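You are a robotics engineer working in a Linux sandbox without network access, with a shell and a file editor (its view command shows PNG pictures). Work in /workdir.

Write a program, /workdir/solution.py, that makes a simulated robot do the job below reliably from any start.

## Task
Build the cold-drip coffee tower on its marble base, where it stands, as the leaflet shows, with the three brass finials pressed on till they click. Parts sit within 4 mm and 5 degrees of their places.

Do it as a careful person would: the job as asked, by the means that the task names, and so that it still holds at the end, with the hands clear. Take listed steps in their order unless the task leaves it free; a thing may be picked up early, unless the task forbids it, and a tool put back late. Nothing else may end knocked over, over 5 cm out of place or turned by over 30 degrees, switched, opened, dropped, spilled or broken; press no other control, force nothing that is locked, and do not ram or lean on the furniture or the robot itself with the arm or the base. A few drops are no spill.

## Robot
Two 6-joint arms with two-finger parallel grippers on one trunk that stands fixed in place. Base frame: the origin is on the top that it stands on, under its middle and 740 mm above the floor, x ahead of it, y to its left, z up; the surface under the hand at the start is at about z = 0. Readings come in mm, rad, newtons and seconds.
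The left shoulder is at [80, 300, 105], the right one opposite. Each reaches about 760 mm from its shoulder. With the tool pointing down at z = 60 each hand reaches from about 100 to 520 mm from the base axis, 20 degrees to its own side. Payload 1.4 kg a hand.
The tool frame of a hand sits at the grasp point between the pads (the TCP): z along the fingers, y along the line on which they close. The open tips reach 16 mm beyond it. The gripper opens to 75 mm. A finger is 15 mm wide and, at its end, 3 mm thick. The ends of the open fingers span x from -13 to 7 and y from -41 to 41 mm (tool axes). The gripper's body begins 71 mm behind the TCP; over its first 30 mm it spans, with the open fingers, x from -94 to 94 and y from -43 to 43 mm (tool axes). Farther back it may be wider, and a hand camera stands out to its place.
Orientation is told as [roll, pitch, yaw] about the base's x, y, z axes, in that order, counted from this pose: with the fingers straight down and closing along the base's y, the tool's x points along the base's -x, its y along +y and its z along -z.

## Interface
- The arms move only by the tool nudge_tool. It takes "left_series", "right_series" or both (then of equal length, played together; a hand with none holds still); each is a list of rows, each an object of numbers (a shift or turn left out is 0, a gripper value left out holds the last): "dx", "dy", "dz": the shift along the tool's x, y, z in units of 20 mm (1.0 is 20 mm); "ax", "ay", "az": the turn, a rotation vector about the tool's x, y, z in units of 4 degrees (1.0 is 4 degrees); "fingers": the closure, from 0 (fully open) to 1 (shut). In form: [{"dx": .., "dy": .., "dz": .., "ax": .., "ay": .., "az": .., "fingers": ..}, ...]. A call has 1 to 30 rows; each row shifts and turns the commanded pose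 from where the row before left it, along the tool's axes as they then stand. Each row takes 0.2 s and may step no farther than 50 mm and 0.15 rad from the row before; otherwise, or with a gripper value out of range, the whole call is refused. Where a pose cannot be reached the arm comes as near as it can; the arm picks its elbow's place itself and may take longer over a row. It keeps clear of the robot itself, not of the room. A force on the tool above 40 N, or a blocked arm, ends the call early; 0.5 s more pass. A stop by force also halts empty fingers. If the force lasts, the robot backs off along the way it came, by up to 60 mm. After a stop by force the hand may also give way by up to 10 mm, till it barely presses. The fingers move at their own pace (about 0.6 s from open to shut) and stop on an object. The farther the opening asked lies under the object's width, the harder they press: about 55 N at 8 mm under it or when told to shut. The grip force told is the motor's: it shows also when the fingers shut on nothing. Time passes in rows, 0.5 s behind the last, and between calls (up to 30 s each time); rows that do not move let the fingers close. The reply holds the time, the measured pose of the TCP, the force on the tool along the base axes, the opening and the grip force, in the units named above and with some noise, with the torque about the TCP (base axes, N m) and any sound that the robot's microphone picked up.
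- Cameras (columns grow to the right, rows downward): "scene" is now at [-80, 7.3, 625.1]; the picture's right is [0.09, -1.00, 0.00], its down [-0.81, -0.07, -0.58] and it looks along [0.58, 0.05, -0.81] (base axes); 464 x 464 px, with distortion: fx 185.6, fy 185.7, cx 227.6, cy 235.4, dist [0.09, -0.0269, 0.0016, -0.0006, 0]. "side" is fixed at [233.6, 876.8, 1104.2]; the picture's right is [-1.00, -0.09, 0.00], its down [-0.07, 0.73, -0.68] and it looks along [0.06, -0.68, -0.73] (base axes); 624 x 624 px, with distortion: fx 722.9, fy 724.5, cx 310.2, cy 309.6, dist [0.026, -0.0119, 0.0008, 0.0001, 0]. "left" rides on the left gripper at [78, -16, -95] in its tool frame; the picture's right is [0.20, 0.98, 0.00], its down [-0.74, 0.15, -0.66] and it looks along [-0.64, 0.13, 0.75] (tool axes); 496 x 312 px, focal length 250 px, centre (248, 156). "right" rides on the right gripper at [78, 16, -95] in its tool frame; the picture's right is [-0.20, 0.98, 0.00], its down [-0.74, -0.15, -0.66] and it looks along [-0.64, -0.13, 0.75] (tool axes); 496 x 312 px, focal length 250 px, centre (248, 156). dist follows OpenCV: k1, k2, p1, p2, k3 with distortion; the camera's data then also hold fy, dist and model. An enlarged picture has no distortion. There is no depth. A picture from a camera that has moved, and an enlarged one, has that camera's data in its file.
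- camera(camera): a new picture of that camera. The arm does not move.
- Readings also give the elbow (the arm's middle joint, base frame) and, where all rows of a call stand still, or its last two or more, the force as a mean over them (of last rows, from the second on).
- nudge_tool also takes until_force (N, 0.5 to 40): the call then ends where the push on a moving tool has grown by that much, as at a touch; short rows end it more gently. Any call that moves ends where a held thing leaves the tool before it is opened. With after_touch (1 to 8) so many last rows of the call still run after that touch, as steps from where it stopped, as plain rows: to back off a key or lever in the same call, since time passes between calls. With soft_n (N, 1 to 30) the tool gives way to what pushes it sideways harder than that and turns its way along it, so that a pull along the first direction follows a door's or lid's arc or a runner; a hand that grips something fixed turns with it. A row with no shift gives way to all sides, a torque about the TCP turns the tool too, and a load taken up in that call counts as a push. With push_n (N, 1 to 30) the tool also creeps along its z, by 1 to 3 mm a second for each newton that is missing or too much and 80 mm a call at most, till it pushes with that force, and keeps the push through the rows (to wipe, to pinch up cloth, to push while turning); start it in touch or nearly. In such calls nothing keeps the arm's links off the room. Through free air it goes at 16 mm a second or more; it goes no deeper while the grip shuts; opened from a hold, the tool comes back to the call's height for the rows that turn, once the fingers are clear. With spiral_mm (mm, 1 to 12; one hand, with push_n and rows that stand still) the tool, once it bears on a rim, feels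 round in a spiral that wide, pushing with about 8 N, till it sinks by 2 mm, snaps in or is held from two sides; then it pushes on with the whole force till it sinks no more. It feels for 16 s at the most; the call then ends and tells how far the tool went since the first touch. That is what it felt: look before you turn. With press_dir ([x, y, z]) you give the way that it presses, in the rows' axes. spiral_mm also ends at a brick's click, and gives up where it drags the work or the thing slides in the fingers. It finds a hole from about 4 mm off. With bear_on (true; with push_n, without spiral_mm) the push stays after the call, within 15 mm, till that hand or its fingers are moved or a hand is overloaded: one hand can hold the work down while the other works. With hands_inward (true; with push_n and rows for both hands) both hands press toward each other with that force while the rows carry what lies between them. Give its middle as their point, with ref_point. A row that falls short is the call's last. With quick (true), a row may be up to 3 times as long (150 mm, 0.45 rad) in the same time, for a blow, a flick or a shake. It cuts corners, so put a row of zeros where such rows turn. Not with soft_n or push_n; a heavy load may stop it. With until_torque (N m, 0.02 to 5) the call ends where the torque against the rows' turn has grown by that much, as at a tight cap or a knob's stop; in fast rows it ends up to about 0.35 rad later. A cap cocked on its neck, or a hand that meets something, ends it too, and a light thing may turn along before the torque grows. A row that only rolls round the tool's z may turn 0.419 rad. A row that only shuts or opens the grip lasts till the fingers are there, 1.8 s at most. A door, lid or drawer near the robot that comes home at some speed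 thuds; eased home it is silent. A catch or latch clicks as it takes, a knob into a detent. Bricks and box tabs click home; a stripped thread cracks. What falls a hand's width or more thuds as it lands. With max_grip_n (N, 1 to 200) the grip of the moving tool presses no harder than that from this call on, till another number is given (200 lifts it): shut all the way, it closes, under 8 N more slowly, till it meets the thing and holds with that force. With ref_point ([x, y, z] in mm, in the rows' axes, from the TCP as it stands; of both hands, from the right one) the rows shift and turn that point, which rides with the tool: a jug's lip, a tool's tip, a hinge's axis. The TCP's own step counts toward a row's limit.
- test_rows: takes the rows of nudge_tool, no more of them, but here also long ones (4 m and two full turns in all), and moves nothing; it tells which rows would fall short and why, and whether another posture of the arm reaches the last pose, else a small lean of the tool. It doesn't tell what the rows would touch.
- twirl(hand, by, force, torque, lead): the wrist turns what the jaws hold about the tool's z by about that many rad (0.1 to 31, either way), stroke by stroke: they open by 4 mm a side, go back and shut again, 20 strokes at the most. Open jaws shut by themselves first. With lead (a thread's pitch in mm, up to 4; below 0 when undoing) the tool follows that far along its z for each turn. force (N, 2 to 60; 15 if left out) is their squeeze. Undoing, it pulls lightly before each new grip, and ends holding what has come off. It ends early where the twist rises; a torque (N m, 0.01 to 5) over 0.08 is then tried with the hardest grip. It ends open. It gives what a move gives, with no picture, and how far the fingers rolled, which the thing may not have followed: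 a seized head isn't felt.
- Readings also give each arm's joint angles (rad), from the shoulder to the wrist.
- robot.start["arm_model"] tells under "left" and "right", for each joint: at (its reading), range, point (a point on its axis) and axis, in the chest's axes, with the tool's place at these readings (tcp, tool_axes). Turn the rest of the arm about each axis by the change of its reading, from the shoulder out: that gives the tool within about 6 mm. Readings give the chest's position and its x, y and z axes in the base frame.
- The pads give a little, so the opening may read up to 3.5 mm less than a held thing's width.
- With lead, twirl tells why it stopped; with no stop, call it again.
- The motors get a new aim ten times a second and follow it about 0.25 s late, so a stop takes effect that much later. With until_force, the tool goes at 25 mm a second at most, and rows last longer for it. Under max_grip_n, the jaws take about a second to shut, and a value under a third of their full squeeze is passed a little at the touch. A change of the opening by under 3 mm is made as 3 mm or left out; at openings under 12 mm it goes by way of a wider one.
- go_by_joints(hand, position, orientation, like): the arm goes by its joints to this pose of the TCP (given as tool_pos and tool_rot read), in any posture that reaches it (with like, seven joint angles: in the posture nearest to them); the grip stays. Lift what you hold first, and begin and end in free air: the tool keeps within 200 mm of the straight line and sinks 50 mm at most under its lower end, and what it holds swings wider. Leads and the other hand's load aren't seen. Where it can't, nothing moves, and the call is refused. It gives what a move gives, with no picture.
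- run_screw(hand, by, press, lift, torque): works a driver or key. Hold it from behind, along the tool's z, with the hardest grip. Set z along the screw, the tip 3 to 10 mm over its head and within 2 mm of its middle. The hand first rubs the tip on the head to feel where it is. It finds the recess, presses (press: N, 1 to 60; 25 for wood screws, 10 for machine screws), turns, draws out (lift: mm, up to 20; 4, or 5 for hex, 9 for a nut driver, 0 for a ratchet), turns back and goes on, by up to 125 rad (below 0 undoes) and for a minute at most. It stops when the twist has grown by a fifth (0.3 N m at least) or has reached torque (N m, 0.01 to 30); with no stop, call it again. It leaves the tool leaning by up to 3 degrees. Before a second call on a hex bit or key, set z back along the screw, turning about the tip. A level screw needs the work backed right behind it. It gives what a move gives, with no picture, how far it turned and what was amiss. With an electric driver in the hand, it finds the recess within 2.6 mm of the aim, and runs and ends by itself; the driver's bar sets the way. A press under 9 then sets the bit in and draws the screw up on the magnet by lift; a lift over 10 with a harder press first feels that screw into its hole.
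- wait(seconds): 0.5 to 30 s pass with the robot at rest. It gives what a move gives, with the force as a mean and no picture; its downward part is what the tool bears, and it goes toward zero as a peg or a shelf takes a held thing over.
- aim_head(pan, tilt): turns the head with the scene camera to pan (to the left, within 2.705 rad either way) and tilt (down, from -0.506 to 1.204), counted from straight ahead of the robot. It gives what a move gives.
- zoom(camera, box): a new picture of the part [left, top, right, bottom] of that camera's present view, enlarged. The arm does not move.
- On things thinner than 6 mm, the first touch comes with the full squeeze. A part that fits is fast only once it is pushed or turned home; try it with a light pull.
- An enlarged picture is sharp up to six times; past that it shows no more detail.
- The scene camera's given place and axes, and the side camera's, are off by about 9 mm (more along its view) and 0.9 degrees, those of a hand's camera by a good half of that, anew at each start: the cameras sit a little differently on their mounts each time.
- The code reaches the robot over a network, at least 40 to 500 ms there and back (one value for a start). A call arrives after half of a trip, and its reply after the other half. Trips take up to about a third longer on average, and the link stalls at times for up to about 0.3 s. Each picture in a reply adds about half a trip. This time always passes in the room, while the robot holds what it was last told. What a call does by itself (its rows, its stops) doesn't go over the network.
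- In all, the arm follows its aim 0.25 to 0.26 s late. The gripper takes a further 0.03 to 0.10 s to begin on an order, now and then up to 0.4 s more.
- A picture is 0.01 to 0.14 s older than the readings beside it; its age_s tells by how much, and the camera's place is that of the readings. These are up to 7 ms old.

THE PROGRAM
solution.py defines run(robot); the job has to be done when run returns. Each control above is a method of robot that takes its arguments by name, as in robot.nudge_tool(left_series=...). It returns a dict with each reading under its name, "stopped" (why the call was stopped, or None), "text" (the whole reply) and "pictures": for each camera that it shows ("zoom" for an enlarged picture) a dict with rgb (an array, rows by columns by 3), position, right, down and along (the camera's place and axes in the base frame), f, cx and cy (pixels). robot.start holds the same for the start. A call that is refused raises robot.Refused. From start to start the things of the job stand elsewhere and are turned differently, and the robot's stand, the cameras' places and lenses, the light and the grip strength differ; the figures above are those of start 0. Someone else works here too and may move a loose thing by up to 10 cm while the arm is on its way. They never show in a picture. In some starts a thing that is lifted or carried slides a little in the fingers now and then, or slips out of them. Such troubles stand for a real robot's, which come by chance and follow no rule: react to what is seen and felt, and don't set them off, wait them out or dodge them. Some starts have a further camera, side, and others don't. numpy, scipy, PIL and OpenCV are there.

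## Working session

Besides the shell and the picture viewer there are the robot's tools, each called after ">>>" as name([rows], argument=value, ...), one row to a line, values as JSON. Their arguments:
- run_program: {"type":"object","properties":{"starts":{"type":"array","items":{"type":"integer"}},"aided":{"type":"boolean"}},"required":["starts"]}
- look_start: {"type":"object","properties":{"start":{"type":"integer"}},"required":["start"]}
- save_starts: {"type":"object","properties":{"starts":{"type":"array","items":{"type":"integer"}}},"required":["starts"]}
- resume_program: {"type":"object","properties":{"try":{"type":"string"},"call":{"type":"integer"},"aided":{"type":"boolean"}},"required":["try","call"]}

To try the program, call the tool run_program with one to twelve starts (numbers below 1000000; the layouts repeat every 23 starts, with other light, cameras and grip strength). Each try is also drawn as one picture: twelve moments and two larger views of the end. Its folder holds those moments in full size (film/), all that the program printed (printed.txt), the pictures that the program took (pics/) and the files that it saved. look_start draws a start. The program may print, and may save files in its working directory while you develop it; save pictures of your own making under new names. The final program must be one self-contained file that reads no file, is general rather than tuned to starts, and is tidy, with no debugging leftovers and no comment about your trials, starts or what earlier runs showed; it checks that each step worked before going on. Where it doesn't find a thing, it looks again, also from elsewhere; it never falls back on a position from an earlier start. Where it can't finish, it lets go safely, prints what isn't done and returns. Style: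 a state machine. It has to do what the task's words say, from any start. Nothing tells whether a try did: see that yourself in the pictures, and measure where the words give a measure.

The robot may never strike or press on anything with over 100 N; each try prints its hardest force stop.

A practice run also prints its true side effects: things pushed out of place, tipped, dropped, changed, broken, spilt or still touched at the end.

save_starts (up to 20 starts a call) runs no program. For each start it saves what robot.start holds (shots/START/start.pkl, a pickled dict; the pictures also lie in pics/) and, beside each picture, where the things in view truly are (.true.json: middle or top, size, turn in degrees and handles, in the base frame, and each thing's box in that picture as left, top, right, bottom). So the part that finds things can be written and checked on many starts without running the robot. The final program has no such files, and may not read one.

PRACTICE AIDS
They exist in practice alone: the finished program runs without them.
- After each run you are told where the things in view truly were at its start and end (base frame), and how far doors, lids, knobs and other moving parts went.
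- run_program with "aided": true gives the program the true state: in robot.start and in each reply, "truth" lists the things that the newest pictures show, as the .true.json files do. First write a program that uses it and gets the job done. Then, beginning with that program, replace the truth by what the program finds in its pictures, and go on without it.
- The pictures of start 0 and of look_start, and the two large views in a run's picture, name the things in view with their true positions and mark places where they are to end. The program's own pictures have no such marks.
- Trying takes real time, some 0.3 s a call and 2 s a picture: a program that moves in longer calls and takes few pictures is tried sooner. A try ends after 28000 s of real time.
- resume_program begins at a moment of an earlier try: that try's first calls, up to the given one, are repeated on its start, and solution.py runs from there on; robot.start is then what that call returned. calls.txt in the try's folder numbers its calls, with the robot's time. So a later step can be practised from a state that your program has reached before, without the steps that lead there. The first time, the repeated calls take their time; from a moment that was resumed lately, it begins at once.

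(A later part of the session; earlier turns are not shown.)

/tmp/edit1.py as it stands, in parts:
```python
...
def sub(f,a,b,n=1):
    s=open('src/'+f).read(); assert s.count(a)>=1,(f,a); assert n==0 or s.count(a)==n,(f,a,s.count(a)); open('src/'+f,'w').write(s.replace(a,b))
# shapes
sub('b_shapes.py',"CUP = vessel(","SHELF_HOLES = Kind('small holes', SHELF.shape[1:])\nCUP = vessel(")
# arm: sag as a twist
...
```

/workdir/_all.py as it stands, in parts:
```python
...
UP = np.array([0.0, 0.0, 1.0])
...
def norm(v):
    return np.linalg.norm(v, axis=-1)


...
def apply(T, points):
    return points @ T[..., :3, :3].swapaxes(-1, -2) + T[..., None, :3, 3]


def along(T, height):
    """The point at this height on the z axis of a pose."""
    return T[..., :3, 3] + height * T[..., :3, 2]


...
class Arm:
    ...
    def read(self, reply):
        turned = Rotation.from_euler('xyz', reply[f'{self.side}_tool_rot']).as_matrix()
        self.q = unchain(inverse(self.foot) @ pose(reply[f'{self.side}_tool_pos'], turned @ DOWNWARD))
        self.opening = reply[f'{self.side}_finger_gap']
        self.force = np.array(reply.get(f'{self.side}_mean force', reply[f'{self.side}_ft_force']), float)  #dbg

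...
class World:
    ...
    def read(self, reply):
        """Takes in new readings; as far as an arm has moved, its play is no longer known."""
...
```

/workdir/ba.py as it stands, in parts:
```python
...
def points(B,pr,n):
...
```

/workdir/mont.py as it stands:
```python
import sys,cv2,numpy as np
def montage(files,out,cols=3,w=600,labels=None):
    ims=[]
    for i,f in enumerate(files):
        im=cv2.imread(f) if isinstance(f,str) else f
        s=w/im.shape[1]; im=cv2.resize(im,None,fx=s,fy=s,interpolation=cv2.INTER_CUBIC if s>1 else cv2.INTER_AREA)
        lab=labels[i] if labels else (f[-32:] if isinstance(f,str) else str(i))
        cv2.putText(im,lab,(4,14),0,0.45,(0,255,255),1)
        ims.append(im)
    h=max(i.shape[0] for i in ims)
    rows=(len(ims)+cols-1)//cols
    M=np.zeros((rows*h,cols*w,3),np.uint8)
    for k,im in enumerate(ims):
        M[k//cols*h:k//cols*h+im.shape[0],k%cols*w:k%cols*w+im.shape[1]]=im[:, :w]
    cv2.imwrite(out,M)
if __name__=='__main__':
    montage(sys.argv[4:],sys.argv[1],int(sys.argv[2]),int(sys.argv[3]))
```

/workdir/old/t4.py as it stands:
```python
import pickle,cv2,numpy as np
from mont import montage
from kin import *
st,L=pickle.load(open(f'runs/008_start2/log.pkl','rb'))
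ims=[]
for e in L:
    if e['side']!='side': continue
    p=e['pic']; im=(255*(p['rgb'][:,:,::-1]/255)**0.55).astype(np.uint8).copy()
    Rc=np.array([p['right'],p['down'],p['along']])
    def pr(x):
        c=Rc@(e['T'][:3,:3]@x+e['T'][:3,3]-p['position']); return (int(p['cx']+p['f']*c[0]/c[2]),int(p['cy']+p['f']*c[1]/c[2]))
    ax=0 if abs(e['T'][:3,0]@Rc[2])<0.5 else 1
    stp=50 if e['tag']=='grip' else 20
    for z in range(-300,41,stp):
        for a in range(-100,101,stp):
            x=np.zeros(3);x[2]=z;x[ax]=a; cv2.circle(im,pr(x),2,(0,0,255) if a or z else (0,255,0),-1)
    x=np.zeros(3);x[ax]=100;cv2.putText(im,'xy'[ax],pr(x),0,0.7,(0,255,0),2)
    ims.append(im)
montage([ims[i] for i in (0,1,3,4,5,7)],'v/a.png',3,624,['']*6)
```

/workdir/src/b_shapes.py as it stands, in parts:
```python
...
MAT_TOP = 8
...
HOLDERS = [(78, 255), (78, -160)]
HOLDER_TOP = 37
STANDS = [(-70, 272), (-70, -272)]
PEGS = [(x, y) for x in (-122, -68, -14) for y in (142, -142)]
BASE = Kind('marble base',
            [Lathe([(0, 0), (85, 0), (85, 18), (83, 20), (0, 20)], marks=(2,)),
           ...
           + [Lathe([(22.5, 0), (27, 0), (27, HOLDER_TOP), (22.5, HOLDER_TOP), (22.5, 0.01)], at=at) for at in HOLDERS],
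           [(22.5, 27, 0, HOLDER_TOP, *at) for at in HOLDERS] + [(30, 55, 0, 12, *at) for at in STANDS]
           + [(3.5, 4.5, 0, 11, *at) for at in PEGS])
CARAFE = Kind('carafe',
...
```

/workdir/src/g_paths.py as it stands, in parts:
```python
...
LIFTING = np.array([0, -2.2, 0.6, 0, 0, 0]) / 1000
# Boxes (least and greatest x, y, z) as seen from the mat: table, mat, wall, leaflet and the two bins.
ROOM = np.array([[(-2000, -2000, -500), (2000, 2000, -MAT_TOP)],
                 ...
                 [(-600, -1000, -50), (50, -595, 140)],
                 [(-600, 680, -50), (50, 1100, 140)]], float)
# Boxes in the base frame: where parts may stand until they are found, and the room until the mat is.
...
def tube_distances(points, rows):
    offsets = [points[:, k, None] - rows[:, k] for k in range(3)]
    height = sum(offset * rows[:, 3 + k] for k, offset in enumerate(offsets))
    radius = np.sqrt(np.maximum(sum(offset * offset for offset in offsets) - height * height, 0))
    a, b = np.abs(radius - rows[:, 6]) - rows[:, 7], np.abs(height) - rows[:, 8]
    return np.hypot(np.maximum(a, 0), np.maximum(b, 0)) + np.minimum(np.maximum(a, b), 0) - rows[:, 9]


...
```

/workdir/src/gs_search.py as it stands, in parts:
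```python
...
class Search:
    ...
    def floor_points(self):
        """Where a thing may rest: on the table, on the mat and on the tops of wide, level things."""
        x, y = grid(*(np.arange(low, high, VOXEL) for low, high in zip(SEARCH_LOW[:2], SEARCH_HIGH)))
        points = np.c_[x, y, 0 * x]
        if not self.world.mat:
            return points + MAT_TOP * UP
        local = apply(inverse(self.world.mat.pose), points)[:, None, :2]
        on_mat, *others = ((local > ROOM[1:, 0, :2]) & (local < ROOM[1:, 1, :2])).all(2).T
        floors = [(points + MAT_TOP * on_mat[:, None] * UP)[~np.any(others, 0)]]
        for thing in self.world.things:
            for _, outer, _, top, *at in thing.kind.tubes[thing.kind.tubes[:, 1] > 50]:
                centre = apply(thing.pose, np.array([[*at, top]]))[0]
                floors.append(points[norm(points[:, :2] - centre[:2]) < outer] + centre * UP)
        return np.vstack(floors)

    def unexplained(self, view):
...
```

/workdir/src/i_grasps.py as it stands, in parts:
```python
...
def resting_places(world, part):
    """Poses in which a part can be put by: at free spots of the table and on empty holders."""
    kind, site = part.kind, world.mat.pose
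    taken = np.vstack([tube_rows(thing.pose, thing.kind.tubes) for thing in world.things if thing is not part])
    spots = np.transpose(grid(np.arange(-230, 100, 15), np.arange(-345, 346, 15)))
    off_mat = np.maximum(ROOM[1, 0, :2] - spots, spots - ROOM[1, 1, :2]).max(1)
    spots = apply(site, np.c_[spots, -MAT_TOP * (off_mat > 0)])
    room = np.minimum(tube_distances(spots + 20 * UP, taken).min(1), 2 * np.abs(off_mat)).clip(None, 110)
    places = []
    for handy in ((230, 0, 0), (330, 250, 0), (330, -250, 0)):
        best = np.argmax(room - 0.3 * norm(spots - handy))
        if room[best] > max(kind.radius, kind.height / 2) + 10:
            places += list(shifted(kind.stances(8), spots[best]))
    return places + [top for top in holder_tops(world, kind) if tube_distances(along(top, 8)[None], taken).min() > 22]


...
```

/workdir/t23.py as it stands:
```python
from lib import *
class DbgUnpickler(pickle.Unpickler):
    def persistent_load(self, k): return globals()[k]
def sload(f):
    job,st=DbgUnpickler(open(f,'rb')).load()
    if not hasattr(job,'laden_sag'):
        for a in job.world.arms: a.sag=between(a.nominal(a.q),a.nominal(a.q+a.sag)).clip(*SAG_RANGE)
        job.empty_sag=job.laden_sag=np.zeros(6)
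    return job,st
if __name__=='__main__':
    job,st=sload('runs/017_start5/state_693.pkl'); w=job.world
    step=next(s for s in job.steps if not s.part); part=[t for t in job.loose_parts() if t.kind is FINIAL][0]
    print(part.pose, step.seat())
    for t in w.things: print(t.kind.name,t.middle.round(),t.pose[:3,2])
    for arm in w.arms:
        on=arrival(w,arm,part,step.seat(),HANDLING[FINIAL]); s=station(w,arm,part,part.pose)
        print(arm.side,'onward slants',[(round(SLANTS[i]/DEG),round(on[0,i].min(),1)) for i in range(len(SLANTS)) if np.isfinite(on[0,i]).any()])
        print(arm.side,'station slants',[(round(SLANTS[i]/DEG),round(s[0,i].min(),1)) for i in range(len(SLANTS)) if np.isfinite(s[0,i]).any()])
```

```bash
cd /workdir; cat src/k_job.py
```

```text
# --------------------------------------------------------------------------------------------------------- job

MOST_SETBACKS = 10
ABSENT = 0.48
GIVE_PER_NEWTON = 0.35
SLIP = spread(4.5, 7 * DEG, 10)
NUDGE = spread(6, 6 * DEG, 3)
AWKWARD = 4
# Pushes and radii with which a part that catches is rocked: a firm push draws it into a mouth that it has found,
# and under a light one it slides over the rim till it finds that mouth.
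ROCKING = ((2.5, 3), (0.75, 6), (1.5, 9), (3, 3.5), (4.5, 4), (6, 5))


@dataclass(eq=False)
class Step:
    """A step of the leaflet: a part of this kind goes to this point of the parts that the carrying steps placed.

    plan is the one that has placed the part, and misses counts the last pictures that did not show it there.
    """
    name: str
    kind: Kind
    carriers: list
    point: tuple
    part: Body = None
    plan: Plan = None
    misses: int = 0
    setbacks: int = 0
    failed: list = field(default_factory=list)

    def seat(self):
        """The pose that the part is to have: level, and turned to the pins where several parts carry it."""
        points = np.array([apply(step.part.pose, np.array([self.point], float))[0] for step in self.carriers])
        spokes = (points - points.mean(0)) @ [1, 1j, 0]
        spin = np.angle(np.vdot(np.array(PINS) @ [1, 1j], spokes)) if len(points) > 1 else 0
        return pose(points.mean(0), turn(2, spin))

    def fits(self, part):
        """Whether a part sits well in this step's place."""
        seat = self.seat()
        return (norm(part.middle - along(seat, self.kind.height / 2)) < 3.2
                and angle_between(part.pose[:3, 2], UP) < 4 * DEG)

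    def lapsed(self):
        """A carrying step whose part seems to have left its place since, or None."""
        return next((step for step in self.carriers if step.plan and step.misses > 1), None)

    def below(self):
        """The steps that carry this one, and those that carry them."""
        return self.carriers + [step for carrier in self.carriers for step in carrier.below()]


def leaflet(base):
    """The steps in their order."""
    base = Step('base', BASE, [], (), base)
    carafe = Step('carafe', CARAFE, [base], (0, 0, BASE_TOP))
    long_posts = [Step(f'long post {i + 1}', LONG_POST, [base], (*pin, BASE_TOP)) for i, pin in enumerate(PINS)]
    lower = Step('lower shelf', SHELF, long_posts, (0, 0, LONG_POST.height - PIN_LENGTH))
    cup = Step('brew cup', CUP, [lower], (0, 0, SHELF_TOP - STEP))
    disc = Step('filter disc', FILTER, [cup], (0, 0, CUP.height - HANDLING[FILTER].depth))
    screen = Step('drip screen', SCREEN, [cup], (0, 0, CUP.height - HANDLING[SCREEN].depth))
    short_posts = [Step(f'short post {i + 1}', SHORT_POST, [below], (0, 0, LONG_POST.height - PIN_LENGTH + SHELF_TOP))
                   for i, below in enumerate(long_posts)]
    upper = Step('upper shelf', SHELF, short_posts, (0, 0, SHORT_POST.height - PIN_LENGTH))
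    finials = [Step(f'finial {i + 1}', FINIAL, [below], (0, 0, SHORT_POST.height - PIN_LENGTH + SHELF_TOP))
               for i, below in enumerate(short_posts)]
    tank = Step('water tank', TANK, [upper], (0, 0, SHELF_TOP - STEP))
    lid = Step('lid', LID, [tank], (0, 0, TANK.height - HANDLING[LID].depth))
    return [carafe, long_posts[0], long_posts[2], long_posts[1], lower, cup, disc, screen, *short_posts, upper,
            *finials, tank, lid]


class State(Enum):
    RISE = auto()
    SURVEY = auto()
    CHOOSE = auto()
    FIND = auto()
    REACH = auto()
    GRASP = auto()
    CARRY = auto()
    SEAT = auto()
    PRESS = auto()
    RELEASE = auto()
    CHECK = auto()
    RECOVER = auto()
    LET_GO = auto()
    WITHDRAW = auto()
    END = auto()


GIVING_UP = {State.LET_GO: State.WITHDRAW, State.WITHDRAW: State.END}


class Job:
    """The state machine. Each state is the method of that name and returns the next; a setback leads to RECOVER."""

    def __init__(self, robot):
        self.robot, self.world = robot, World(robot.start)
        self.hands = Hands(robot, self.world)
        self.eyes = Eyes(self.hands)
        self.step = Step('survey', None, [], ())
        self.steps, self.plan, self.fit, self.grip = [], None, None, None
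        self.empty_sag = self.laden_sag = None

    def run(self, state=State.RISE):
        while state is not State.END:
            dbg_state(self, state)  #dbg
            try:
                state = getattr(self, state.name.lower())()
            except (Setback, self.robot.Refused) as setback:
                print(f'{self.step.name}: {setback}')
                dbg('SETBACK', self.step.name, setback)  #dbg
                self.step.setbacks += 1
                state = State.RECOVER if self.step.setbacks < 2 * MOST_SETBACKS else GIVING_UP.get(state, State.LET_GO)
        undone = [step.name for step in self.steps if not step.part] if self.steps else ['the whole tower']
        print('Not done: ' + ', '.join(undone) if undone else 'The tower is built.')

    @property
    def handling(self):
        return HANDLING[self.step.kind] if self.plan.rest is None else putting_by(self.plan.part.kind)

    def goal(self):
        return self.step.seat() if self.plan.rest is None else self.plan.rest

    def target(self, height):
        """The tool's pose that has the part so high over its goal."""
        return shifted(self.goal() @ self.fit, height * UP) @ inverse(self.plan.part.local)

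    def offset(self):
        return between(self.goal() @ self.fit, self.plan.part.pose)

    def loose_parts(self):
        placed = [step.part for step in self.steps]
        return [thing for thing in self.world.things if thing.kind in KIT and thing not in placed]

    def landmarks(self):
        """The things that show where the goal is, the one that bears the part first."""
        if self.plan.rest is not None:
            return [self.world.mat]
        steps = self.step.below() + [step for step in self.steps if step.kind is SHELF and step.part]
        parts = [step.part for step in steps if along(step.part.pose, step.kind.height)[2] > self.goal()[2, 3] - 125]
        return list(dict.fromkeys(parts))

    def watch(self, leeway, own=True):
        """Measures the part and its goal with the cameras of both arms. Returns the part's support in each view."""
        arm, part = self.plan.arm, self.plan.part
        things, frame = self.landmarks() + [part], frame_round(part.kind, [part.pose, self.goal()], 25)
        cameras = [(arm, None)] * own + [(self.world.other(arm), frame)]
        looks = [self.eyes.look(camera, things, points, {part: leeway}) for camera, points in cameras]
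        dbg('   offset', dbg_twist(self.goal() @ self.fit, part.pose), 'F', arm.force, 'doubt %.2f' % self.world.doubt(part, things[0]))  #dbg
        for step in self.step.carriers:
            for support in (look[step.part] for look in looks if step.part in look):
                step.misses = step.misses + 1 if support < ABSENT else 0
        surroundings = [support for look in looks for thing, support in look.items() if thing is not part]
        if self.plan.rest is None and (self.step.lapsed() or len(surroundings) > 1 and np.mean(surroundings) < ABSENT):
            raise Setback('what is to bear the part is not as it was')
        return [look[part] for look in looks if part in look]

    def post_observer(self, height):
        """Takes the idle arm's camera to a new view of the spot so high over the goal."""
        arm, part = self.plan.arm, self.plan.part
        return self.eyes.aim(self.world.other(arm), self.goal()[:3, 3] + height * UP, max(2 * part.kind.radius, 40),
                             200, 35 * DEG, [arm.camera.pose[:3, 3]], [part])

    def confirm(self, test, leeway):
        """Like watch, but from two more sides if the part shows badly or fails the test."""
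        supports = self.watch(leeway)
        for _ in range(2):
            if max(supports, default=0) >= self.world.LEAST_SUPPORT and test():
                break
            self.world.loosen(self.plan.part, leeway / 9)
            if self.post_observer(self.plan.part.kind.height / 2):
                supports += self.watch(leeway, own=False)
        return supports

    def verify_grip(self):
        """Makes sure that the part sits in the fingers much as it did when its placing was planned."""
        slip = between(self.grip, self.plan.part.local)
        if norm(slip[:3]) > 20 or norm(slip[3:]) > 12 * DEG:
            raise Setback('the part has slid in the fingers')

    def rise(self):
        """Lifts the hands from among the parts."""
        for arm in self.world.arms:
            self.hands.set_fingers(arm, 30)
            if not self.hands.slide(arm, arm.foot @ pose((325, 0, 235), turn(1, -33 * DEG) @ DOWNWARD), 14):
                raise Setback(f'the {arm.side} hand was stopped as it rose')
        return State.SURVEY

    def survey(self):
        """Finds the base and the parts, and looks again from other sides while some are missing."""
        for _ in range(3):
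            self.eyes.survey()
            if not self.eyes.missing():
                break
        self.steps = leaflet(self.world.base)
        return State.CHOOSE

    def choose(self):
        """Takes the next step of the leaflet and plans which arm takes which part, and how."""
        world, step = self.world, next((step for step in self.steps if not step.part), None)
        if step is None or step.setbacks >= MOST_SETBACKS:
            return State.WITHDRAW
        if lapsed := step.lapsed():
            self.step, self.plan, lapsed.part, lapsed.misses = lapsed, lapsed.plan, None, 0
            return State.CHECK
        self.step, self.plan = step, None
        parts = [thing for thing in self.loose_parts() if thing.kind is step.kind]
        if world.uncharted or not parts or not all(thing.sure for thing in world.things):
            return State.FIND
        leaning = [part for part in parts if 5 * DEG < angle_between(part.pose[:3, 2], UP) < 30 * DEG]
        self.plan = (leaning and plan_move(world, leaning, step.seat(), step.failed)
                     or plan_move(world, parts, step.seat(), step.failed))
        if not self.plan or self.plan.cost > AWKWARD:
            self.plan = cheapest([self.plan] + [plan_detour(world, part, step.seat(), step.failed) for part in parts])
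        if not self.plan and step.setbacks > 1:
            self.plan = plan_clearing(world, parts, self.loose_parts(), step.failed)
        if not self.plan:
            for part in parts:
                part.sure = False
            raise Setback('no grasp serves')
        dbg(step.name, self.plan.arm.side, 'cost', round(self.plan.cost, 1), 'slant', round(math.atan2(-self.plan.grasp[2, 0], -self.plan.grasp[2, 2]) / DEG), 'from', self.plan.part.middle.round(), self.plan.part.pose[:3, 2], 'rest', self.plan.rest is not None and self.plan.rest[:3, 2:].T)  #dbg
        return State.REACH

    def find(self):
        """Looks for a lost part round its last place, at a doubtful one closely, or else over the whole table."""
        world = self.world
        doubtful = [thing for thing in world.things if not thing.sure]
        if world.uncharted:
            self.step.setbacks += 1
            self.eyes.search_round(world.uncharted[-1])
            world.uncharted.pop()
            if self.eyes.missing() and not world.uncharted:
                self.eyes.survey()
        elif doubtful:
            self.eyes.inspect(doubtful[0])
        else:
            self.step.setbacks += 2
            self.eyes.survey()
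        return State.CHOOSE

    def reach(self):
        """Brings the open hand up to the part, and sees that it and its neighbours are still there."""
        world, arm, part = self.world, self.plan.arm, self.plan.part
        opening, expected = HANDLING[part.kind].opening, part.pose
        self.hands.park(world.other(arm))
        if arm.opening > opening + 3:
            self.hands.park(arm)
            self.hands.set_fingers(arm, opening)
        self.hands.go(arm, arm.joints(stand_off(world, arm, part.pose @ self.plan.grasp, opening)))
        world.loosen(part, spread(2, 1 * DEG, 0.5))
        near = [thing for thing in world.things if norm(thing.middle - part.middle) < 110 + thing.kind.radius]
        supports = self.eyes.look(arm, list(dict.fromkeys(near + self.loose_parts())), leeway={part: NUDGE})
        for thing in self.loose_parts():
            thing.sure = supports.get(thing, 1) >= ABSENT
        if supports.get(part, 1) < ABSENT:
            world.lose(part)
            raise Setback('the part is not where it was')
        if supports.get(part, 1) < world.LEAST_SUPPORT:
            part.sure = False
            raise Setback('the part does not lie as it did')
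        if norm(between(expected, part.pose)[3:]) > 15 * DEG:
            raise Setback('the part is turned otherwise than it seemed')
        self.hands.set_fingers(arm, opening)
        return State.GRASP

    def grasp(self):
        """Closes in on the part, grips it, lifts it and measures how it sits in the hand."""
        world, hands, arm, part = self.world, self.hands, self.plan.arm, self.plan.part
        handling, tool = HANDLING[part.kind], part.pose @ self.plan.grasp
        start = stand_off(world, arm, tool, arm.opening)
        hands.steer(arm, start, 3, 2)
        hands.steer(arm, twist(start, 0.6 * between(start, tool)), 1, 1)
        if self.eyes.look(arm, [part]).get(part, 1) < ABSENT:
            part.sure = False
            hands.slide(arm, start)
            raise Setback('the part is not between the fingers')
        hands.steer(arm, part.pose @ self.plan.grasp, 1, 3, 6)
        hands.set_fingers(arm, 0, max_grip_n=handling.squeeze)
        dbg('   gap', arm.opening, 'for', handling.width)  #dbg
        if not handling.holds(arm.opening):
            part.sure = False
            hands.set_fingers(arm, handling.opening)
            hands.slide(arm, start)
            raise Setback('the fingers have missed the part')
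        local = inverse(arm.tool()) @ part.pose
        world.put(part, shifted(local, [0, -(local @ self.plan.grasp)[1, 3], 0]), spread(1.5, 2 * DEG), holder=arm)
        arm.held = part
        self.empty_sag = self.laden_sag = arm.sag
        hands.steer(arm, shifted(arm.tool(), handling.rise * UP), 2.5, 3, 6)
        self.laden_sag = arm.sag
        self.eyes.look(arm, [part], leeway={part: SLIP})
        dbg('   in hand', dbg_twist(inverse(self.plan.grasp), part.local), 'gap', arm.opening)  #dbg
        return State.CARRY

    def carry(self):
        """Brings the part over its goal, and has the idle arm look on until both are known well."""
        world, arm, part = self.world, self.plan.arm, self.plan.part
        self.grip = part.local
        cost, self.fit = plan_placing(world, arm, self.goal(), self.handling)
        if np.isinf(cost):
            self.put_by()
            return State.CARRY
        self.hands.park(world.other(arm))
        self.hands.go(arm, arm.joints(self.target(self.handling.depth + HOVER)))
        world.loosen(part, spread(1, 1.5 * DEG))
        self.eyes.look(arm, self.landmarks() + [part], leeway={part: SLIP})
        self.verify_grip()
        for _ in range(3 if self.plan.rest is None else 0):
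            if self.post_observer(self.handling.depth + HOVER):
                supports = self.watch(SLIP, own=False)
                if max(supports, default=0) >= world.LEAST_SUPPORT and world.doubt(part, self.landmarks()[0]) < 0.9:
                    break
        return State.SEAT

    def put_by(self):
        """Changes the plan so that the part in the hand is set down for a new grasp."""
        plan = plan_putting_by(self.world, self.plan, self.step.seat())
        if not plan:
            raise Setback('the part cannot be set down as it is held')
        self.plan = plan

    def seat(self):
        """Lowers the part into its seat; where it catches, it is rocked under a light push."""
        hands, arm, handling = self.hands, self.plan.arm, self.handling
        hands.steer(arm, self.target(handling.depth + 6), 1, 2)
        if max(self.watch(SLIP), default=1) < self.world.LEAST_SUPPORT and self.plan.rest is None:
            raise Setback('the part does not show in the fingers')
        self.verify_grip()
        hands.steer(arm, self.target(handling.depth + 3), 0.6, 4)
        hands.heard = ''
        height = self.lower()
        if self.plan.rest is not None:
            return State.RELEASE
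        if height > handling.fall + handling.proud:
            for push, radius in ROCKING:
                height = self.rock(height, push, radius)
                if height <= handling.fall + handling.proud:
                    break
            else:
                raise Setback('the part does not go into its place')
            hands.slide(arm, self.target(height), push=0.3, learn=0)
        self.world.strain(arm)

        def seated():
            offset = self.offset()
            return max(norm(offset[:2]), offset[2] - handling.fall) < handling.proud + 1

        self.confirm(seated, SLIP)
        if not seated():
            raise Setback('the part is not in its place')
        return State.PRESS if handling.press else State.RELEASE

    def lower(self):
        """Goes down, in short steps at the seat's mouth, till the part is home or stays behind. Returns its height."""
        arm, handling = self.plan.arm, self.handling
        aim = height = self.offset()[2]
        while height > handling.fall + 0.8:
            stride, most_lag = (5, 3.5) if height > handling.depth - 4 else (12, 7)
            aim = min(aim, height) - min(stride, height - handling.fall + 3)
            if not self.hands.slide(arm, self.target(aim), 3, learn=0):
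                raise Setback('the hand was stopped as it lowered the part')
            height = self.offset()[2]
            dbg('   aim %.1f' % aim, 'reads', dbg_twist(self.goal() @ self.fit, self.plan.part.pose), 'F', arm.force)  #dbg
            arm.learn_sag(arm.joints(self.target(height)), 0.3)
            if height - aim > most_lag:
                break
        return height

    def rock(self, height, push, radius):
        """Circles the part under a push for as long as it sinks, narrowly once it is in. Returns its height."""
        arm, a = self.plan.arm, np.arange(22) * math.pi / 3
        circles = np.sin(a / 7)[:, None] * np.c_[np.cos(a), np.sin(a), 0 * a]
        before = np.inf
        while self.handling.fall + 0.8 < height < before - 1.5:
            radius = radius if height > self.handling.depth - 2 else 2 + push / 2
            way = arm.joints(shifted(self.target(height), radius * circles))
            if not self.hands.follow(arm, way, push=push, learn=0):
                raise Setback('the hand was stopped as it rocked the part')
            before, height = height, self.offset()[2] + GIVE_PER_NEWTON * push
            dbg('   push', push, 'reads', dbg_twist(self.goal() @ self.fit, self.plan.part.pose), 'F', arm.force)  #dbg
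        return height

    def press(self):
        """Pushes a finial straight down in short pulses, harder each time, until it is heard to click."""
        arm = self.plan.arm
        for rows, force in enumerate(np.linspace(19, self.handling.press, 3), 2):
            q = arm.joints(self.target(self.offset()[2]))
            forces = np.r_[4, 8, 10, np.full(rows, force), 10, 5, 2]
            self.hands.play(arm, arm.displaced(q + forces[:, None] * arm.lead_per_newton(q), arm.sag))
            dbg('   press', force, self.hands.heard, 'reads', dbg_twist(self.goal() @ self.fit, self.plan.part.pose), 'F', arm.force)  #dbg
            if 'snap' in self.hands.heard:
                self.step.part = self.plan.part
                return State.RELEASE
        raise Setback('the finial does not click')

    def release(self):
        """Takes the strain off the arm, opens the fingers and backs off."""
        world, arm, part = self.world, self.plan.arm, self.plan.part
        arm.sag = self.empty_sag
        self.hands.slide(arm, self.target(self.offset()[2] - 1), learn=0)
        self.hands.set_fingers(arm, self.handling.opening)
        arm.held = None
        settled = self.goal() @ pose(R=self.fit[:3, :3] @ alignment(UP, self.fit[2, :3]))
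        world.put(part, settled, spread(1.5, 1.5 * DEG, 3, 0.5 * DEG), anchor=self.landmarks()[0])
        world.strain(arm)
        if not self.hands.slide(arm, stand_off(world, arm, arm.tool(), arm.opening), 6):
            raise Setback('the hand was stopped as it left the part')
        return State.CHECK

    def check(self):
        """Sees whether the part sits in its place; if not, it counts as a loose part again."""
        part = self.plan.part
        if self.plan.rest is not None:
            part.sure = max(self.watch(NUDGE), default=0) > self.world.GOOD_SUPPORT
            self.step.setbacks += 1
            return State.CHOOSE
        supports = self.confirm(lambda: self.step.fits(part), NUDGE)
        if not self.step.part:
            if max(supports, default=1) < ABSENT:
                self.world.lose(part)
                raise Setback('the part has not stayed in its place')
            if not self.step.fits(part):
                raise Setback('the part sits askew')
        self.step.part, self.step.plan = part, self.plan
        self.eyes.aims.clear()
        return State.CHOOSE

    def recover(self):
        """After a setback: a part that is still in the hand is lifted clear and tried again, or put by."""
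        if not self.steps:
            return State.SURVEY if self.step.setbacks < MOST_SETBACKS else State.WITHDRAW
        if not self.plan:
            return State.CHOOSE
        world, arm, part = self.world, self.plan.arm, self.plan.part
        self.step.failed.append(self.plan)
        if not arm.held:
            return State.CHOOSE
        self.hands.call('wait', seconds=1)
        if arm.opening < 3:
            print(f'{self.step.name}: the part has slipped out of the fingers')
            arm.held, arm.sag = None, self.empty_sag
            world.lose(part)
            return State.CHOOSE
        arm.sag = self.laden_sag
        world.strain(arm)
        world.loosen(part, SLIP / 4)
        self.hands.slide(arm, shifted(arm.tool(), self.clearing_lift() * UP), 5, learn=0)
        self.eyes.look(arm, [part], leeway={part: SLIP})
        if self.step.setbacks % 3 == 0 or self.step.setbacks >= MOST_SETBACKS or self.step.lapsed():
            self.put_by()
        return State.CARRY

    def clearing_lift(self):
        """How far the part in the hand has to rise to be clear of its goal."""
        rise = self.handling.depth + HOVER - (self.plan.part.pose - self.goal())[2, 3]
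        return max(rise, 8) if norm((self.plan.part.pose - self.goal())[:2, 3]) < 60 else 8

    def let_go(self):
        """Gives up: a part that is still in a hand is lowered till it touches something, and let go there."""
        for arm in self.world.arms:
            if arm.held:
                aim = arm.tool()
                while (arm.tool() - aim)[2, 3] < 12:
                    aim = shifted(aim, -10 * UP)
                    if not self.hands.slide(arm, aim, 4, learn=0):
                        break
                self.hands.slide(arm, arm.tool(), learn=0)
                self.hands.set_fingers(arm, HANDLING[arm.held.kind].opening)
                self.world.put(arm.held, arm.held.pose, NUDGE)
                arm.held, arm.sag = None, self.empty_sag
                self.hands.slide(arm, stand_off(self.world, arm, arm.tool(), arm.opening), 6)
        return State.WITHDRAW

    def withdraw(self):
        """Takes both hands clear of the tower."""
        for arm in sorted(self.world.arms, key=lambda arm: bool(self.plan) and arm is self.plan.arm):
            self.hands.park(arm)
        return State.END


def run(robot):
    Job(robot).run()
```

```bash
cd /workdir; cat t20.py; cat t76.py; grep -n "ROOM\b" src/*.py dbg.py
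```

```text
# offline survey from recorded views
from t4 import *
class H: pass
def report(w,s):
    tr=truth(s); O=np.array([t for t in tr if t['name']=='short post'][0]['centre'][:2])+[52,142]
    tt=[(NAMES[t['name']],w.base.pose[:3,3]+np.array(t['centre'])-np.r_[O+[70,0],8],t['tilt']) for t in tr]; out=[]
    for t in w.things[2:]:
        d,tl=min([(norm(c-t.middle),tl) for k,c,tl in tt if k is t.kind]+[(999,0)]); tilt=angle_between(t.pose[:3,2],UP)/DEG
        if d>4 or abs(tilt-tl)>5 or not t.sure and t.kind is not FINIAL: out.append('%s%s(%.0f,%d/%d)'%(t.kind.name,'' if t.sure else '?',d,tilt,tl))
    return (w.base.pose[:2,3]-O-[70,0]).round(1),out
if __name__=='__main__':
  for run in [RUNS[int(i)] for i in sys.argv[1:]]:
    s=int(run.split('start')[1]); w,views=load(run); t0=time.time(); h=H(); h.world=w; e=Eyes(h)
    views=[views[i] for i in [0,1,2,3,4,5,6,7,9,10,11,12,13,14,15,16]]
    VERBOSE[0]=True; e.calibrate(views); e.find_base(views); VERBOSE[0]=bool(os.environ.get("V")); t1=time.time(); e.search(views)
    print(s,'%.0f+%.0fs'%(t1-t0,time.time()-t1),*report(w,s),'missing',{k.name:n for k,n in e.missing().items()},flush=True)
exec(open('t23.py').read().split("if __name__")[0])
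job,_=sload('runs/030_start171/state_581.pkl'); w=job.world
step=next(s for s in job.steps if not s.part); parts=[t for t in job.loose_parts() if t.kind is step.kind]
failed=[]
for i in range(6):
    p=plan_move(w,parts,step.seat(),failed); t=p.part.pose@p.grasp
    print(p.arm.side,round(p.cost,2),p.grasp[:3,3],t[:3,3],t[:3,2], 'peg gap',norm(apply(w.mat.pose,np.c_[PEGS,[0]*6])[:,:2]-along(t,10)[:2]).min())
    failed.append(replace(p,part=copy(p.part)))
# ordinary plans for standing posts
for f in ['runs/030_start172/'+n for n in sorted(os.listdir('runs/030_start172'),key=lambda n:(len(n),n)) if n.startswith('state')][:40]:
    job,st=sload(f); w=job.world
    if st!='CHOOSE' or not job.steps: continue
    step=next((s for s in job.steps if not s.part),None)
    if step and 'post' in step.name:
        p=plan_move(w,[t for t in job.loose_parts() if t.kind is step.kind],step.seat(),[]); print(step.name,p.arm.side,round(p.cost,1))
# pegs in the picture
exec(open("t33.py").read().split("\nif __name__")[0])
w,v=vload('runs/030_start171/v162.pkl'); mat=next(t for t in w.things if t.kind is MAT)
K=Kind('pegs',[Lathe([(0,0),(4.5,0),(4.5,11),(0,11)],at=a) for a in PEGS]+[Lathe([(30,0),(55,0),(55,12),(30,12),(30,0.01)],at=a,clear=True) for a in STANDS])
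cv2.imwrite('v/s00.png',draw(w,v,[Body(K,mat.pose,None)],1.6))
w,v=vload('runs/030_start171/v145.pkl'); mat=next(t for t in w.things if t.kind is MAT)
cv2.imwrite('v/s01.png',draw(w,v,[Body(K,mat.pose,None)],1.6))
src/g_paths.py:10:ROOM = np.array([[(-2000, -2000, -500), (2000, 2000, -MAT_TOP)],
src/g_paths.py:61:        self.rooms = [(inverse(world.mat.pose), ROOM) if world.mat else (pose(), ROOM_ANYWHERE)]
src/gs_search.py:71:        on_mat, *others = ((local > ROOM[1:, 0, :2]) & (local < ROOM[1:, 1, :2])).all(2).T
src/i_grasps.py:163:    off_mat = np.maximum(ROOM[1, 0, :2] - spots, spots - ROOM[1, 1, :2]).max(1)
```

View /workdir/v/m1.png

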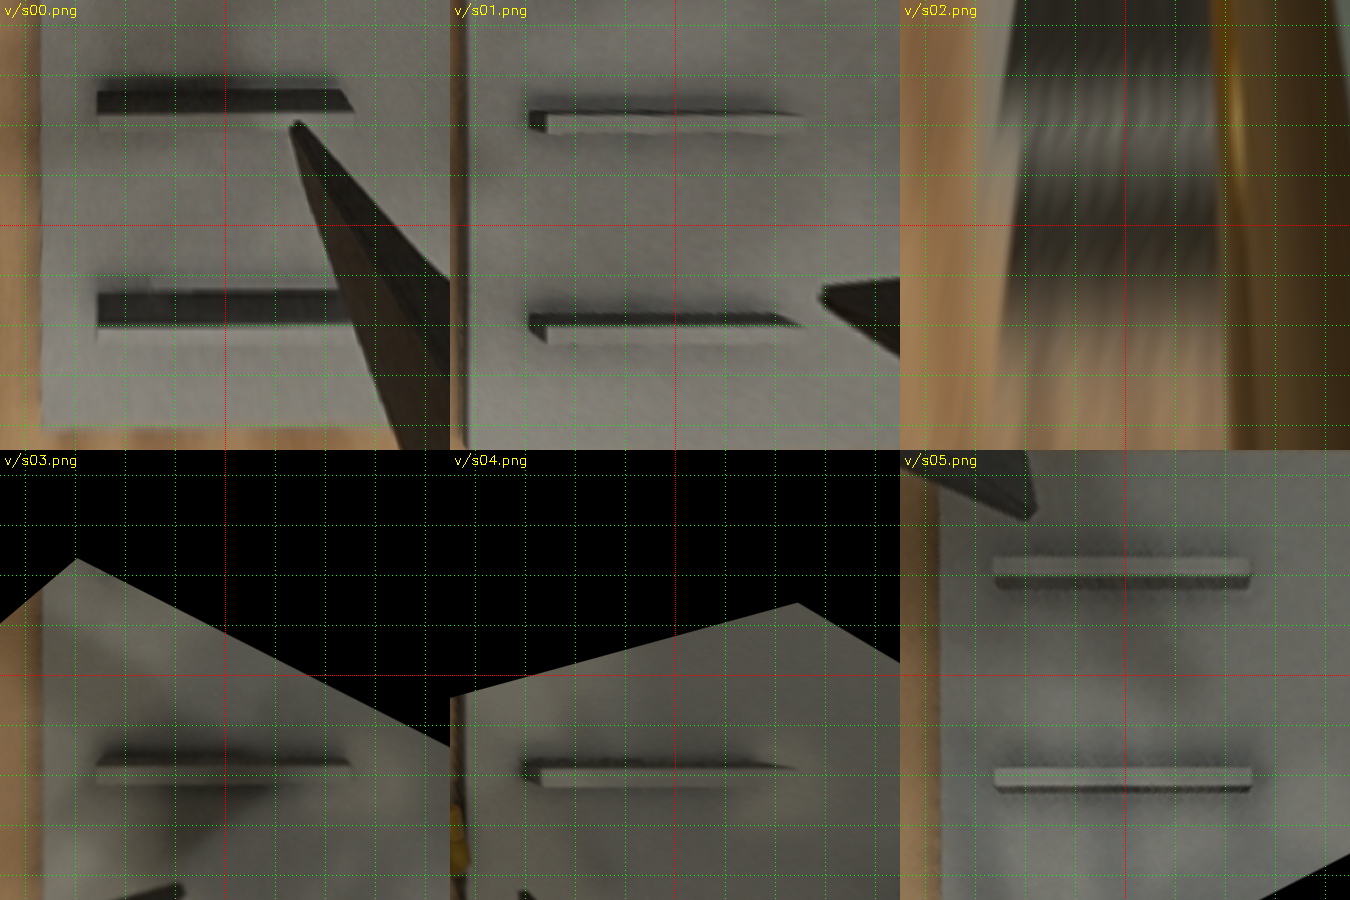

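```bash
cd /workdir; cp -r src old/src_10b; python - <<'EOF'
exec(open('/tmp/edit1.py').read().split('# shapes')[0])
sub('b_shapes.py', """STANDS = [(-70, 272), (-70, -272)]
""", """STANDS = [(-70, 272), (-70, -272)]
STAND_TOP = 12
""")
sub('b_shapes.py', """           [(22.5, 27, 0, HOLDER_TOP, *at) for at in HOLDERS] + [(30, 55, 0, 12, *at) for at in STANDS]
           + [(3.5, 4.5, 0, 11, *at) for at in PEGS])""", """           [(22.5, 27, 0, HOLDER_TOP, *at) for at in HOLDERS] + [(3.5, 4.5, 0, 11, *at) for at in PEGS])""")
sub('g_paths.py', """# Boxes (least and greatest x, y, z) as seen from the mat: table, mat, wall, leaflet and the two bins.""",
 """# Boxes (least and greatest x, y, z) as seen from the mat: table, mat, wall, leaflet, two bins and the stands' bars.""")
sub('g_paths.py', """                 [(-600, 680, -50), (50, 1100, 140)]], float)""",
"""                 [(-600, 680, -50), (50, 1100, 140)],
                 *([(x - 52, y + bar - 4, 0), (x + 52, y + bar + 4, STAND_TOP)] for x, y in STANDS for bar in (-42, 42))
                 ], float)""")
sub('gs_search.py', '''        """Where a thing may rest: on the table, on the mat and on the tops of wide, level things."""''',
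'''        """Where a thing may rest: on the table, the mat, the stands and the tops of wide, level things."""''')
sub('gs_search.py', """        for thing in self.world.things:
            for _, outer, _, top, *at in thing.kind.tubes[thing.kind.tubes[:, 1] > 50]:
                centre = apply(thing.pose, np.array([[*at, top]]))[0]
                floors.append(points[norm(points[:, :2] - centre[:2]) < outer] + centre * UP)
        return np.vstack(floors)
""", """        tops = [(centre, 55) for centre in apply(self.world.mat.pose, np.array([(*at, STAND_TOP) for at in STANDS]))]
        tops += [(along(thing.pose, top), outer) for thing in self.world.things
                 for _, outer, _, top, _, _ in thing.kind.tubes if outer > 50]
        floors += [points[norm(points[:, :2] - centre[:2]) < radius] + centre * UP for centre, radius in tops]
        return np.vstack(floors)
""")
sub('i_grasps.py', """    spots = apply(site, np.c_[spots, -MAT_TOP * (off_mat > 0)])
    room = np.minimum(tube_distances(spots + 20 * UP, taken).min(1), 2 * np.abs(off_mat)).clip(None, 110)
""", """    level = np.minimum(2 * np.abs(off_mat), norm(spots[:, None] - STANDS).min(1) - 58)
    spots = apply(site, np.c_[spots, -MAT_TOP * (off_mat > 0)])
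    room = np.minimum(tube_distances(spots + 20 * UP, taken).min(1), level).clip(None, 110)
""")
EOF
diff -r src old/src_10b; cat t4.py | head -30; cat lib.py | head -30; (python t20.py 0 1 2 3 4 5 6 > /tmp/a.txt 2>&1 &); python t20.py 7 8 9 10 11 12 > /tmp/b.txt 2>&1; sleep 30; grep -v "base" /tmp/a.txt /tmp/b.txt
```

```text
diff -r src/b_shapes.py old/src_10b/b_shapes.py
215d214
< STAND_TOP = 12
226c225,226
<            [(22.5, 27, 0, HOLDER_TOP, *at) for at in HOLDERS] + [(3.5, 4.5, 0, 11, *at) for at in PEGS])
---
>            [(22.5, 27, 0, HOLDER_TOP, *at) for at in HOLDERS] + [(30, 55, 0, 12, *at) for at in STANDS]
>            + [(3.5, 4.5, 0, 11, *at) for at in PEGS])
diff -r src/g_paths.py old/src_10b/g_paths.py
9c9
< # Boxes (least and greatest x, y, z) as seen from the mat: table, mat, wall, leaflet, two bins and the stands' bars.
---
> # Boxes (least and greatest x, y, z) as seen from the mat: table, mat, wall, leaflet and the two bins.
15,17c15
<                  [(-600, 680, -50), (50, 1100, 140)],
<                  *([(x - 52, y + bar - 4, 0), (x + 52, y + bar + 4, STAND_TOP)] for x, y in STANDS for bar in (-42, 42))
<                  ], float)
---
>                  [(-600, 680, -50), (50, 1100, 140)]], float)
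diff -r src/gs_search.py old/src_10b/gs_search.py
65c65
<         """Where a thing may rest: on the table, the mat, the stands and the tops of wide, level things."""
---
>         """Where a thing may rest: on the table, on the mat and on the tops of wide, level things."""
73,76c73,76
<         tops = [(centre, 55) for centre in apply(self.world.mat.pose, np.array([(*at, STAND_TOP) for at in STANDS]))]
<         tops += [(along(thing.pose, top), outer) for thing in self.world.things
<                  for _, outer, _, top, _, _ in thing.kind.tubes if outer > 50]
<         floors += [points[norm(points[:, :2] - centre[:2]) < radius] + centre * UP for centre, radius in tops]
---
>         for thing in self.world.things:
>             for _, outer, _, top, *at in thing.kind.tubes[thing.kind.tubes[:, 1] > 50]:
>                 centre = apply(thing.pose, np.array([[*at, top]]))[0]
>                 floors.append(points[norm(points[:, :2] - centre[:2]) < outer] + centre * UP)
diff -r src/i_grasps.py old/src_10b/i_grasps.py
164d163
<     level = np.minimum(2 * np.abs(off_mat), norm(spots[:, None] - STANDS).min(1) - 58)
166c165
<     room = np.minimum(tube_distances(spots + 20 * UP, taken).min(1), level).clip(None, 110)
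---
>     room = np.minimum(tube_distances(spots + 20 * UP, taken).min(1), 2 * np.abs(off_mat)).clip(None, 110)
from lib import *
DISC=Kind('disc',BASE.shape[:2],BASE.tubes[:1])
def truth(s):
    out=[]
    for n in('scene','side'):
        f=f'shots/{s}/pics/000_{n}.true.json'
        if os.path.exists(f): out=max(out,json.load(open(f))['things'],key=len)
    return out
NAMES={'long post':LONG_POST,'short post':SHORT_POST,'round shelf':SHELF,'carafe':CARAFE,'brew cup':CUP,'water tank':TANK,'filter disc':FILTER,'drip screen':SCREEN,'tank lid':LID,'brass finial':FINIAL}
def load(run):
    st,L=pickle.load(open(run+'/log.pkl','rb')); w=World(st); views=[]
    for s,_,r,p in L:
        w.read(r); views.append(View(w.arms[s=='right'],w.arms[s!='right'],r,p))
    return w,views
RUNS=['runs/010_start4']+sorted(glob.glob('runs/011_*'))
if __name__=='__main__':
  out={}
  for run in RUNS:
    s=int(run.split('start')[1]); w,views=load(run); tr=truth(s); t0=time.time()
    O=np.array([t for t in tr if t['name']=='short post'][0]['centre'][:2])+[52,142]
    for v in views[:2]+views[9:11]: w.read(v.readings); w.measure_fingers(v)
    base=w.add(DISC,pose((O[0]+80,O[1]-10,8)),spread(20,0.05*DEG,0.5,1*DEG)); sup=[]
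    for v in views: w.read(v.readings); sup.append(w.measure(v,base) or 0); v.maps={}
    print(s,base.pose[:2,3]-O-[70,0],np.array(sup),round(time.time()-t0,1))
    base.kind=BASE; mat=w.add(MAT,base.pose,spread(2,0.01*DEG,0.1,0.2*DEG),anchor=base)
    for t in tr:
        if t['tilt']==0: K=NAMES[t['name']]; w.add(K,base.pose@pose(np.array(t['centre'])-[O[0]+70,O[1],8+K.height/2]),spread(1,0.3*DEG,0.5,1*DEG),anchor=base)
    for a in w.arms: w.covariance[a.slots,a.slots]+=(0.2*a.ERROR_SIZES)**2
    S={}
    for v in views:
import glob,pickle,time,json,sys,os
exec(compile(''.join(open(f).read() for f in sorted(glob.glob('/workdir/src/*.py'))),'/workdir/_all.py','exec'))
open('/workdir/_all.py','w').write(''.join(open(f).read() for f in sorted(glob.glob('/workdir/src/*.py'))))
DBG={'calls':0}; VERBOSE=[False]
def dbg(*a):
    if VERBOSE[0]: print(*a)
def dbg_view(*a): pass
def dbg_twist(A,B): return between(A,B).round(2)
def dbg_views(*a): pass
from mont import montage
np.set_printoptions(suppress=True,linewidth=170,precision=2)
def draw(world,view,things=None,scale=2,flip=True):
    rgb=view.picture['rgb']
    im=cv2.resize((255*(rgb[:,:,::-1]/255)**0.7).astype(np.uint8),None,fx=scale,fy=scale,interpolation=cv2.INTER_CUBIC)
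    for t in (world.things if things is None else things):
        o=Outline(view,t.kind,t.pose,world.hidden_test(view,[t]))
        for p in (o.pixels+0.5)*scale-0.5: cv2.circle(im,(int(p[0]*16),int(p[1]*16)),12,(0,255,0),-1,cv2.LINE_AA,4)
    return im[::-1,::-1].copy() if flip else im
/tmp/a.txt:4 15+53s [6.6 4.8] ['shelf?(2,0/0)', 'drip screen?(4,1/0)', 'finial?(220,81/84)'] missing {'filter disc': 1}
/tmp/a.txt:0 15+58s [4.9 0.2] ['lid(5,1/0)', 'filter disc(4,0/0)', 'drip screen?(4,4/0)', 'finial?(278,81/84)'] missing {}
/tmp/a.txt:1 14+56s [3.8 0.2] ['lid(7,1/0)', 'filter disc?(2,22/23)', 'drip screen?(4,8/0)', 'finial?(81,83/84)'] missing {}
/tmp/a.txt:13 11+40s [-3.9  6.6] ['shelf(4,0/0)', 'water tank(4,0/0)', 'lid(7,1/0)', 'filter disc(5,0/0)', 'drip screen?(6,6/0)', 'finial?(231,81/84)'] missing {}
/tmp/a.txt:15 11+42s [-1.1 -0.5] ['drip screen?(3,3/0)', 'finial?(165,80/180)'] missing {}
/tmp/a.txt:18 13+49s [ 5.1 -0.7] ['long post(13,12/0)', 'lid(5,1/0)', 'filter disc?(5,0/0)', 'drip screen?(3,1/0)', 'finial?(121,81/85)'] missing {}
/tmp/b.txt:21 15+54s [-1.2  0.2] ['shelf?(2,0/0)', 'filter disc?(5,14/15)', 'drip screen?(3,6/0)', 'finial?(96,83/84)'] missing {}
/tmp/b.txt:3 14+55s [-6.4  5.3] ['lid(4,2/0)', 'drip screen?(5,6/0)', 'finial?(117,83/84)'] missing {}
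/tmp/b.txt:32 15+49s [-9.   2.6] ['filter disc?(7,21/22)', 'drip screen(4,0/0)', 'finial?(223,81/84)'] missing {}
/tmp/b.txt:5 12+42s [-3.2 -0.1] ['lid(4,1/0)', 'filter disc?(3,14/16)', 'drip screen?(6,7/0)', 'finial?(192,82/84)', 'finial?(5,81/84)'] missing {}
/tmp/b.txt:6 11+46s [-6.9 -3. ] ['water tank?(5,90/90)', 'drip screen?(5,2/0)', 'finial?(127,83/84)'] missing {}
/tmp/b.txt:7 14+51s [-10.8  -1.4] ['drip screen?(4,2/0)', 'finial?(77,84/84)'] missing {}
```

```bash
cd /workdir; sleep 20; grep -v base /tmp/a.txt | tail -1; mkdir -p /tmp/base && cp lib.py t4.py t20.py mont.py /tmp/base/ && sed -i "s#/workdir/src/#/workdir/old/src_10b/#g; s#/workdir/_all.py#/tmp/base/_all.py#g" /tmp/base/lib.py; (python /tmp/base/t20.py 0 1 > /tmp/c.txt 2>&1 &); python /tmp/base/t20.py 5 11 > /tmp/d.txt 2>&1; sleep 8; grep -v base /tmp/c.txt /tmp/d.txt
```

```text
20 10+37s [-0.3  2. ] ['drip screen?(5,3/0)', 'finial?(259,83/84)'] missing {}
/tmp/c.txt:4 14+53s [6.6 4.5] ['shelf?(2,0/0)', 'long post(15,13/0)', 'drip screen?(4,3/0)', 'finial?(220,81/84)'] missing {'filter disc': 1}
/tmp/c.txt:0 17+47s [4.9 0.3] ['lid(5,1/0)', 'filter disc(4,0/0)', 'drip screen?(4,5/0)', 'finial?(278,81/84)'] missing {}
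/tmp/d.txt:18 15+49s [ 5.1 -0.8] ['long post(15,13/0)', 'carafe(2,5/0)', 'lid(5,1/0)', 'filter disc?(4,0/0)', 'drip screen?(3,1/0)', 'finial?(121,81/85)'] missing {}
/tmp/d.txt:6 17+51s [-6.9 -3.1] ['water tank?(5,90/90)', 'drip screen?(5,3/0)', 'finial?(127,83/84)'] missing {}
```

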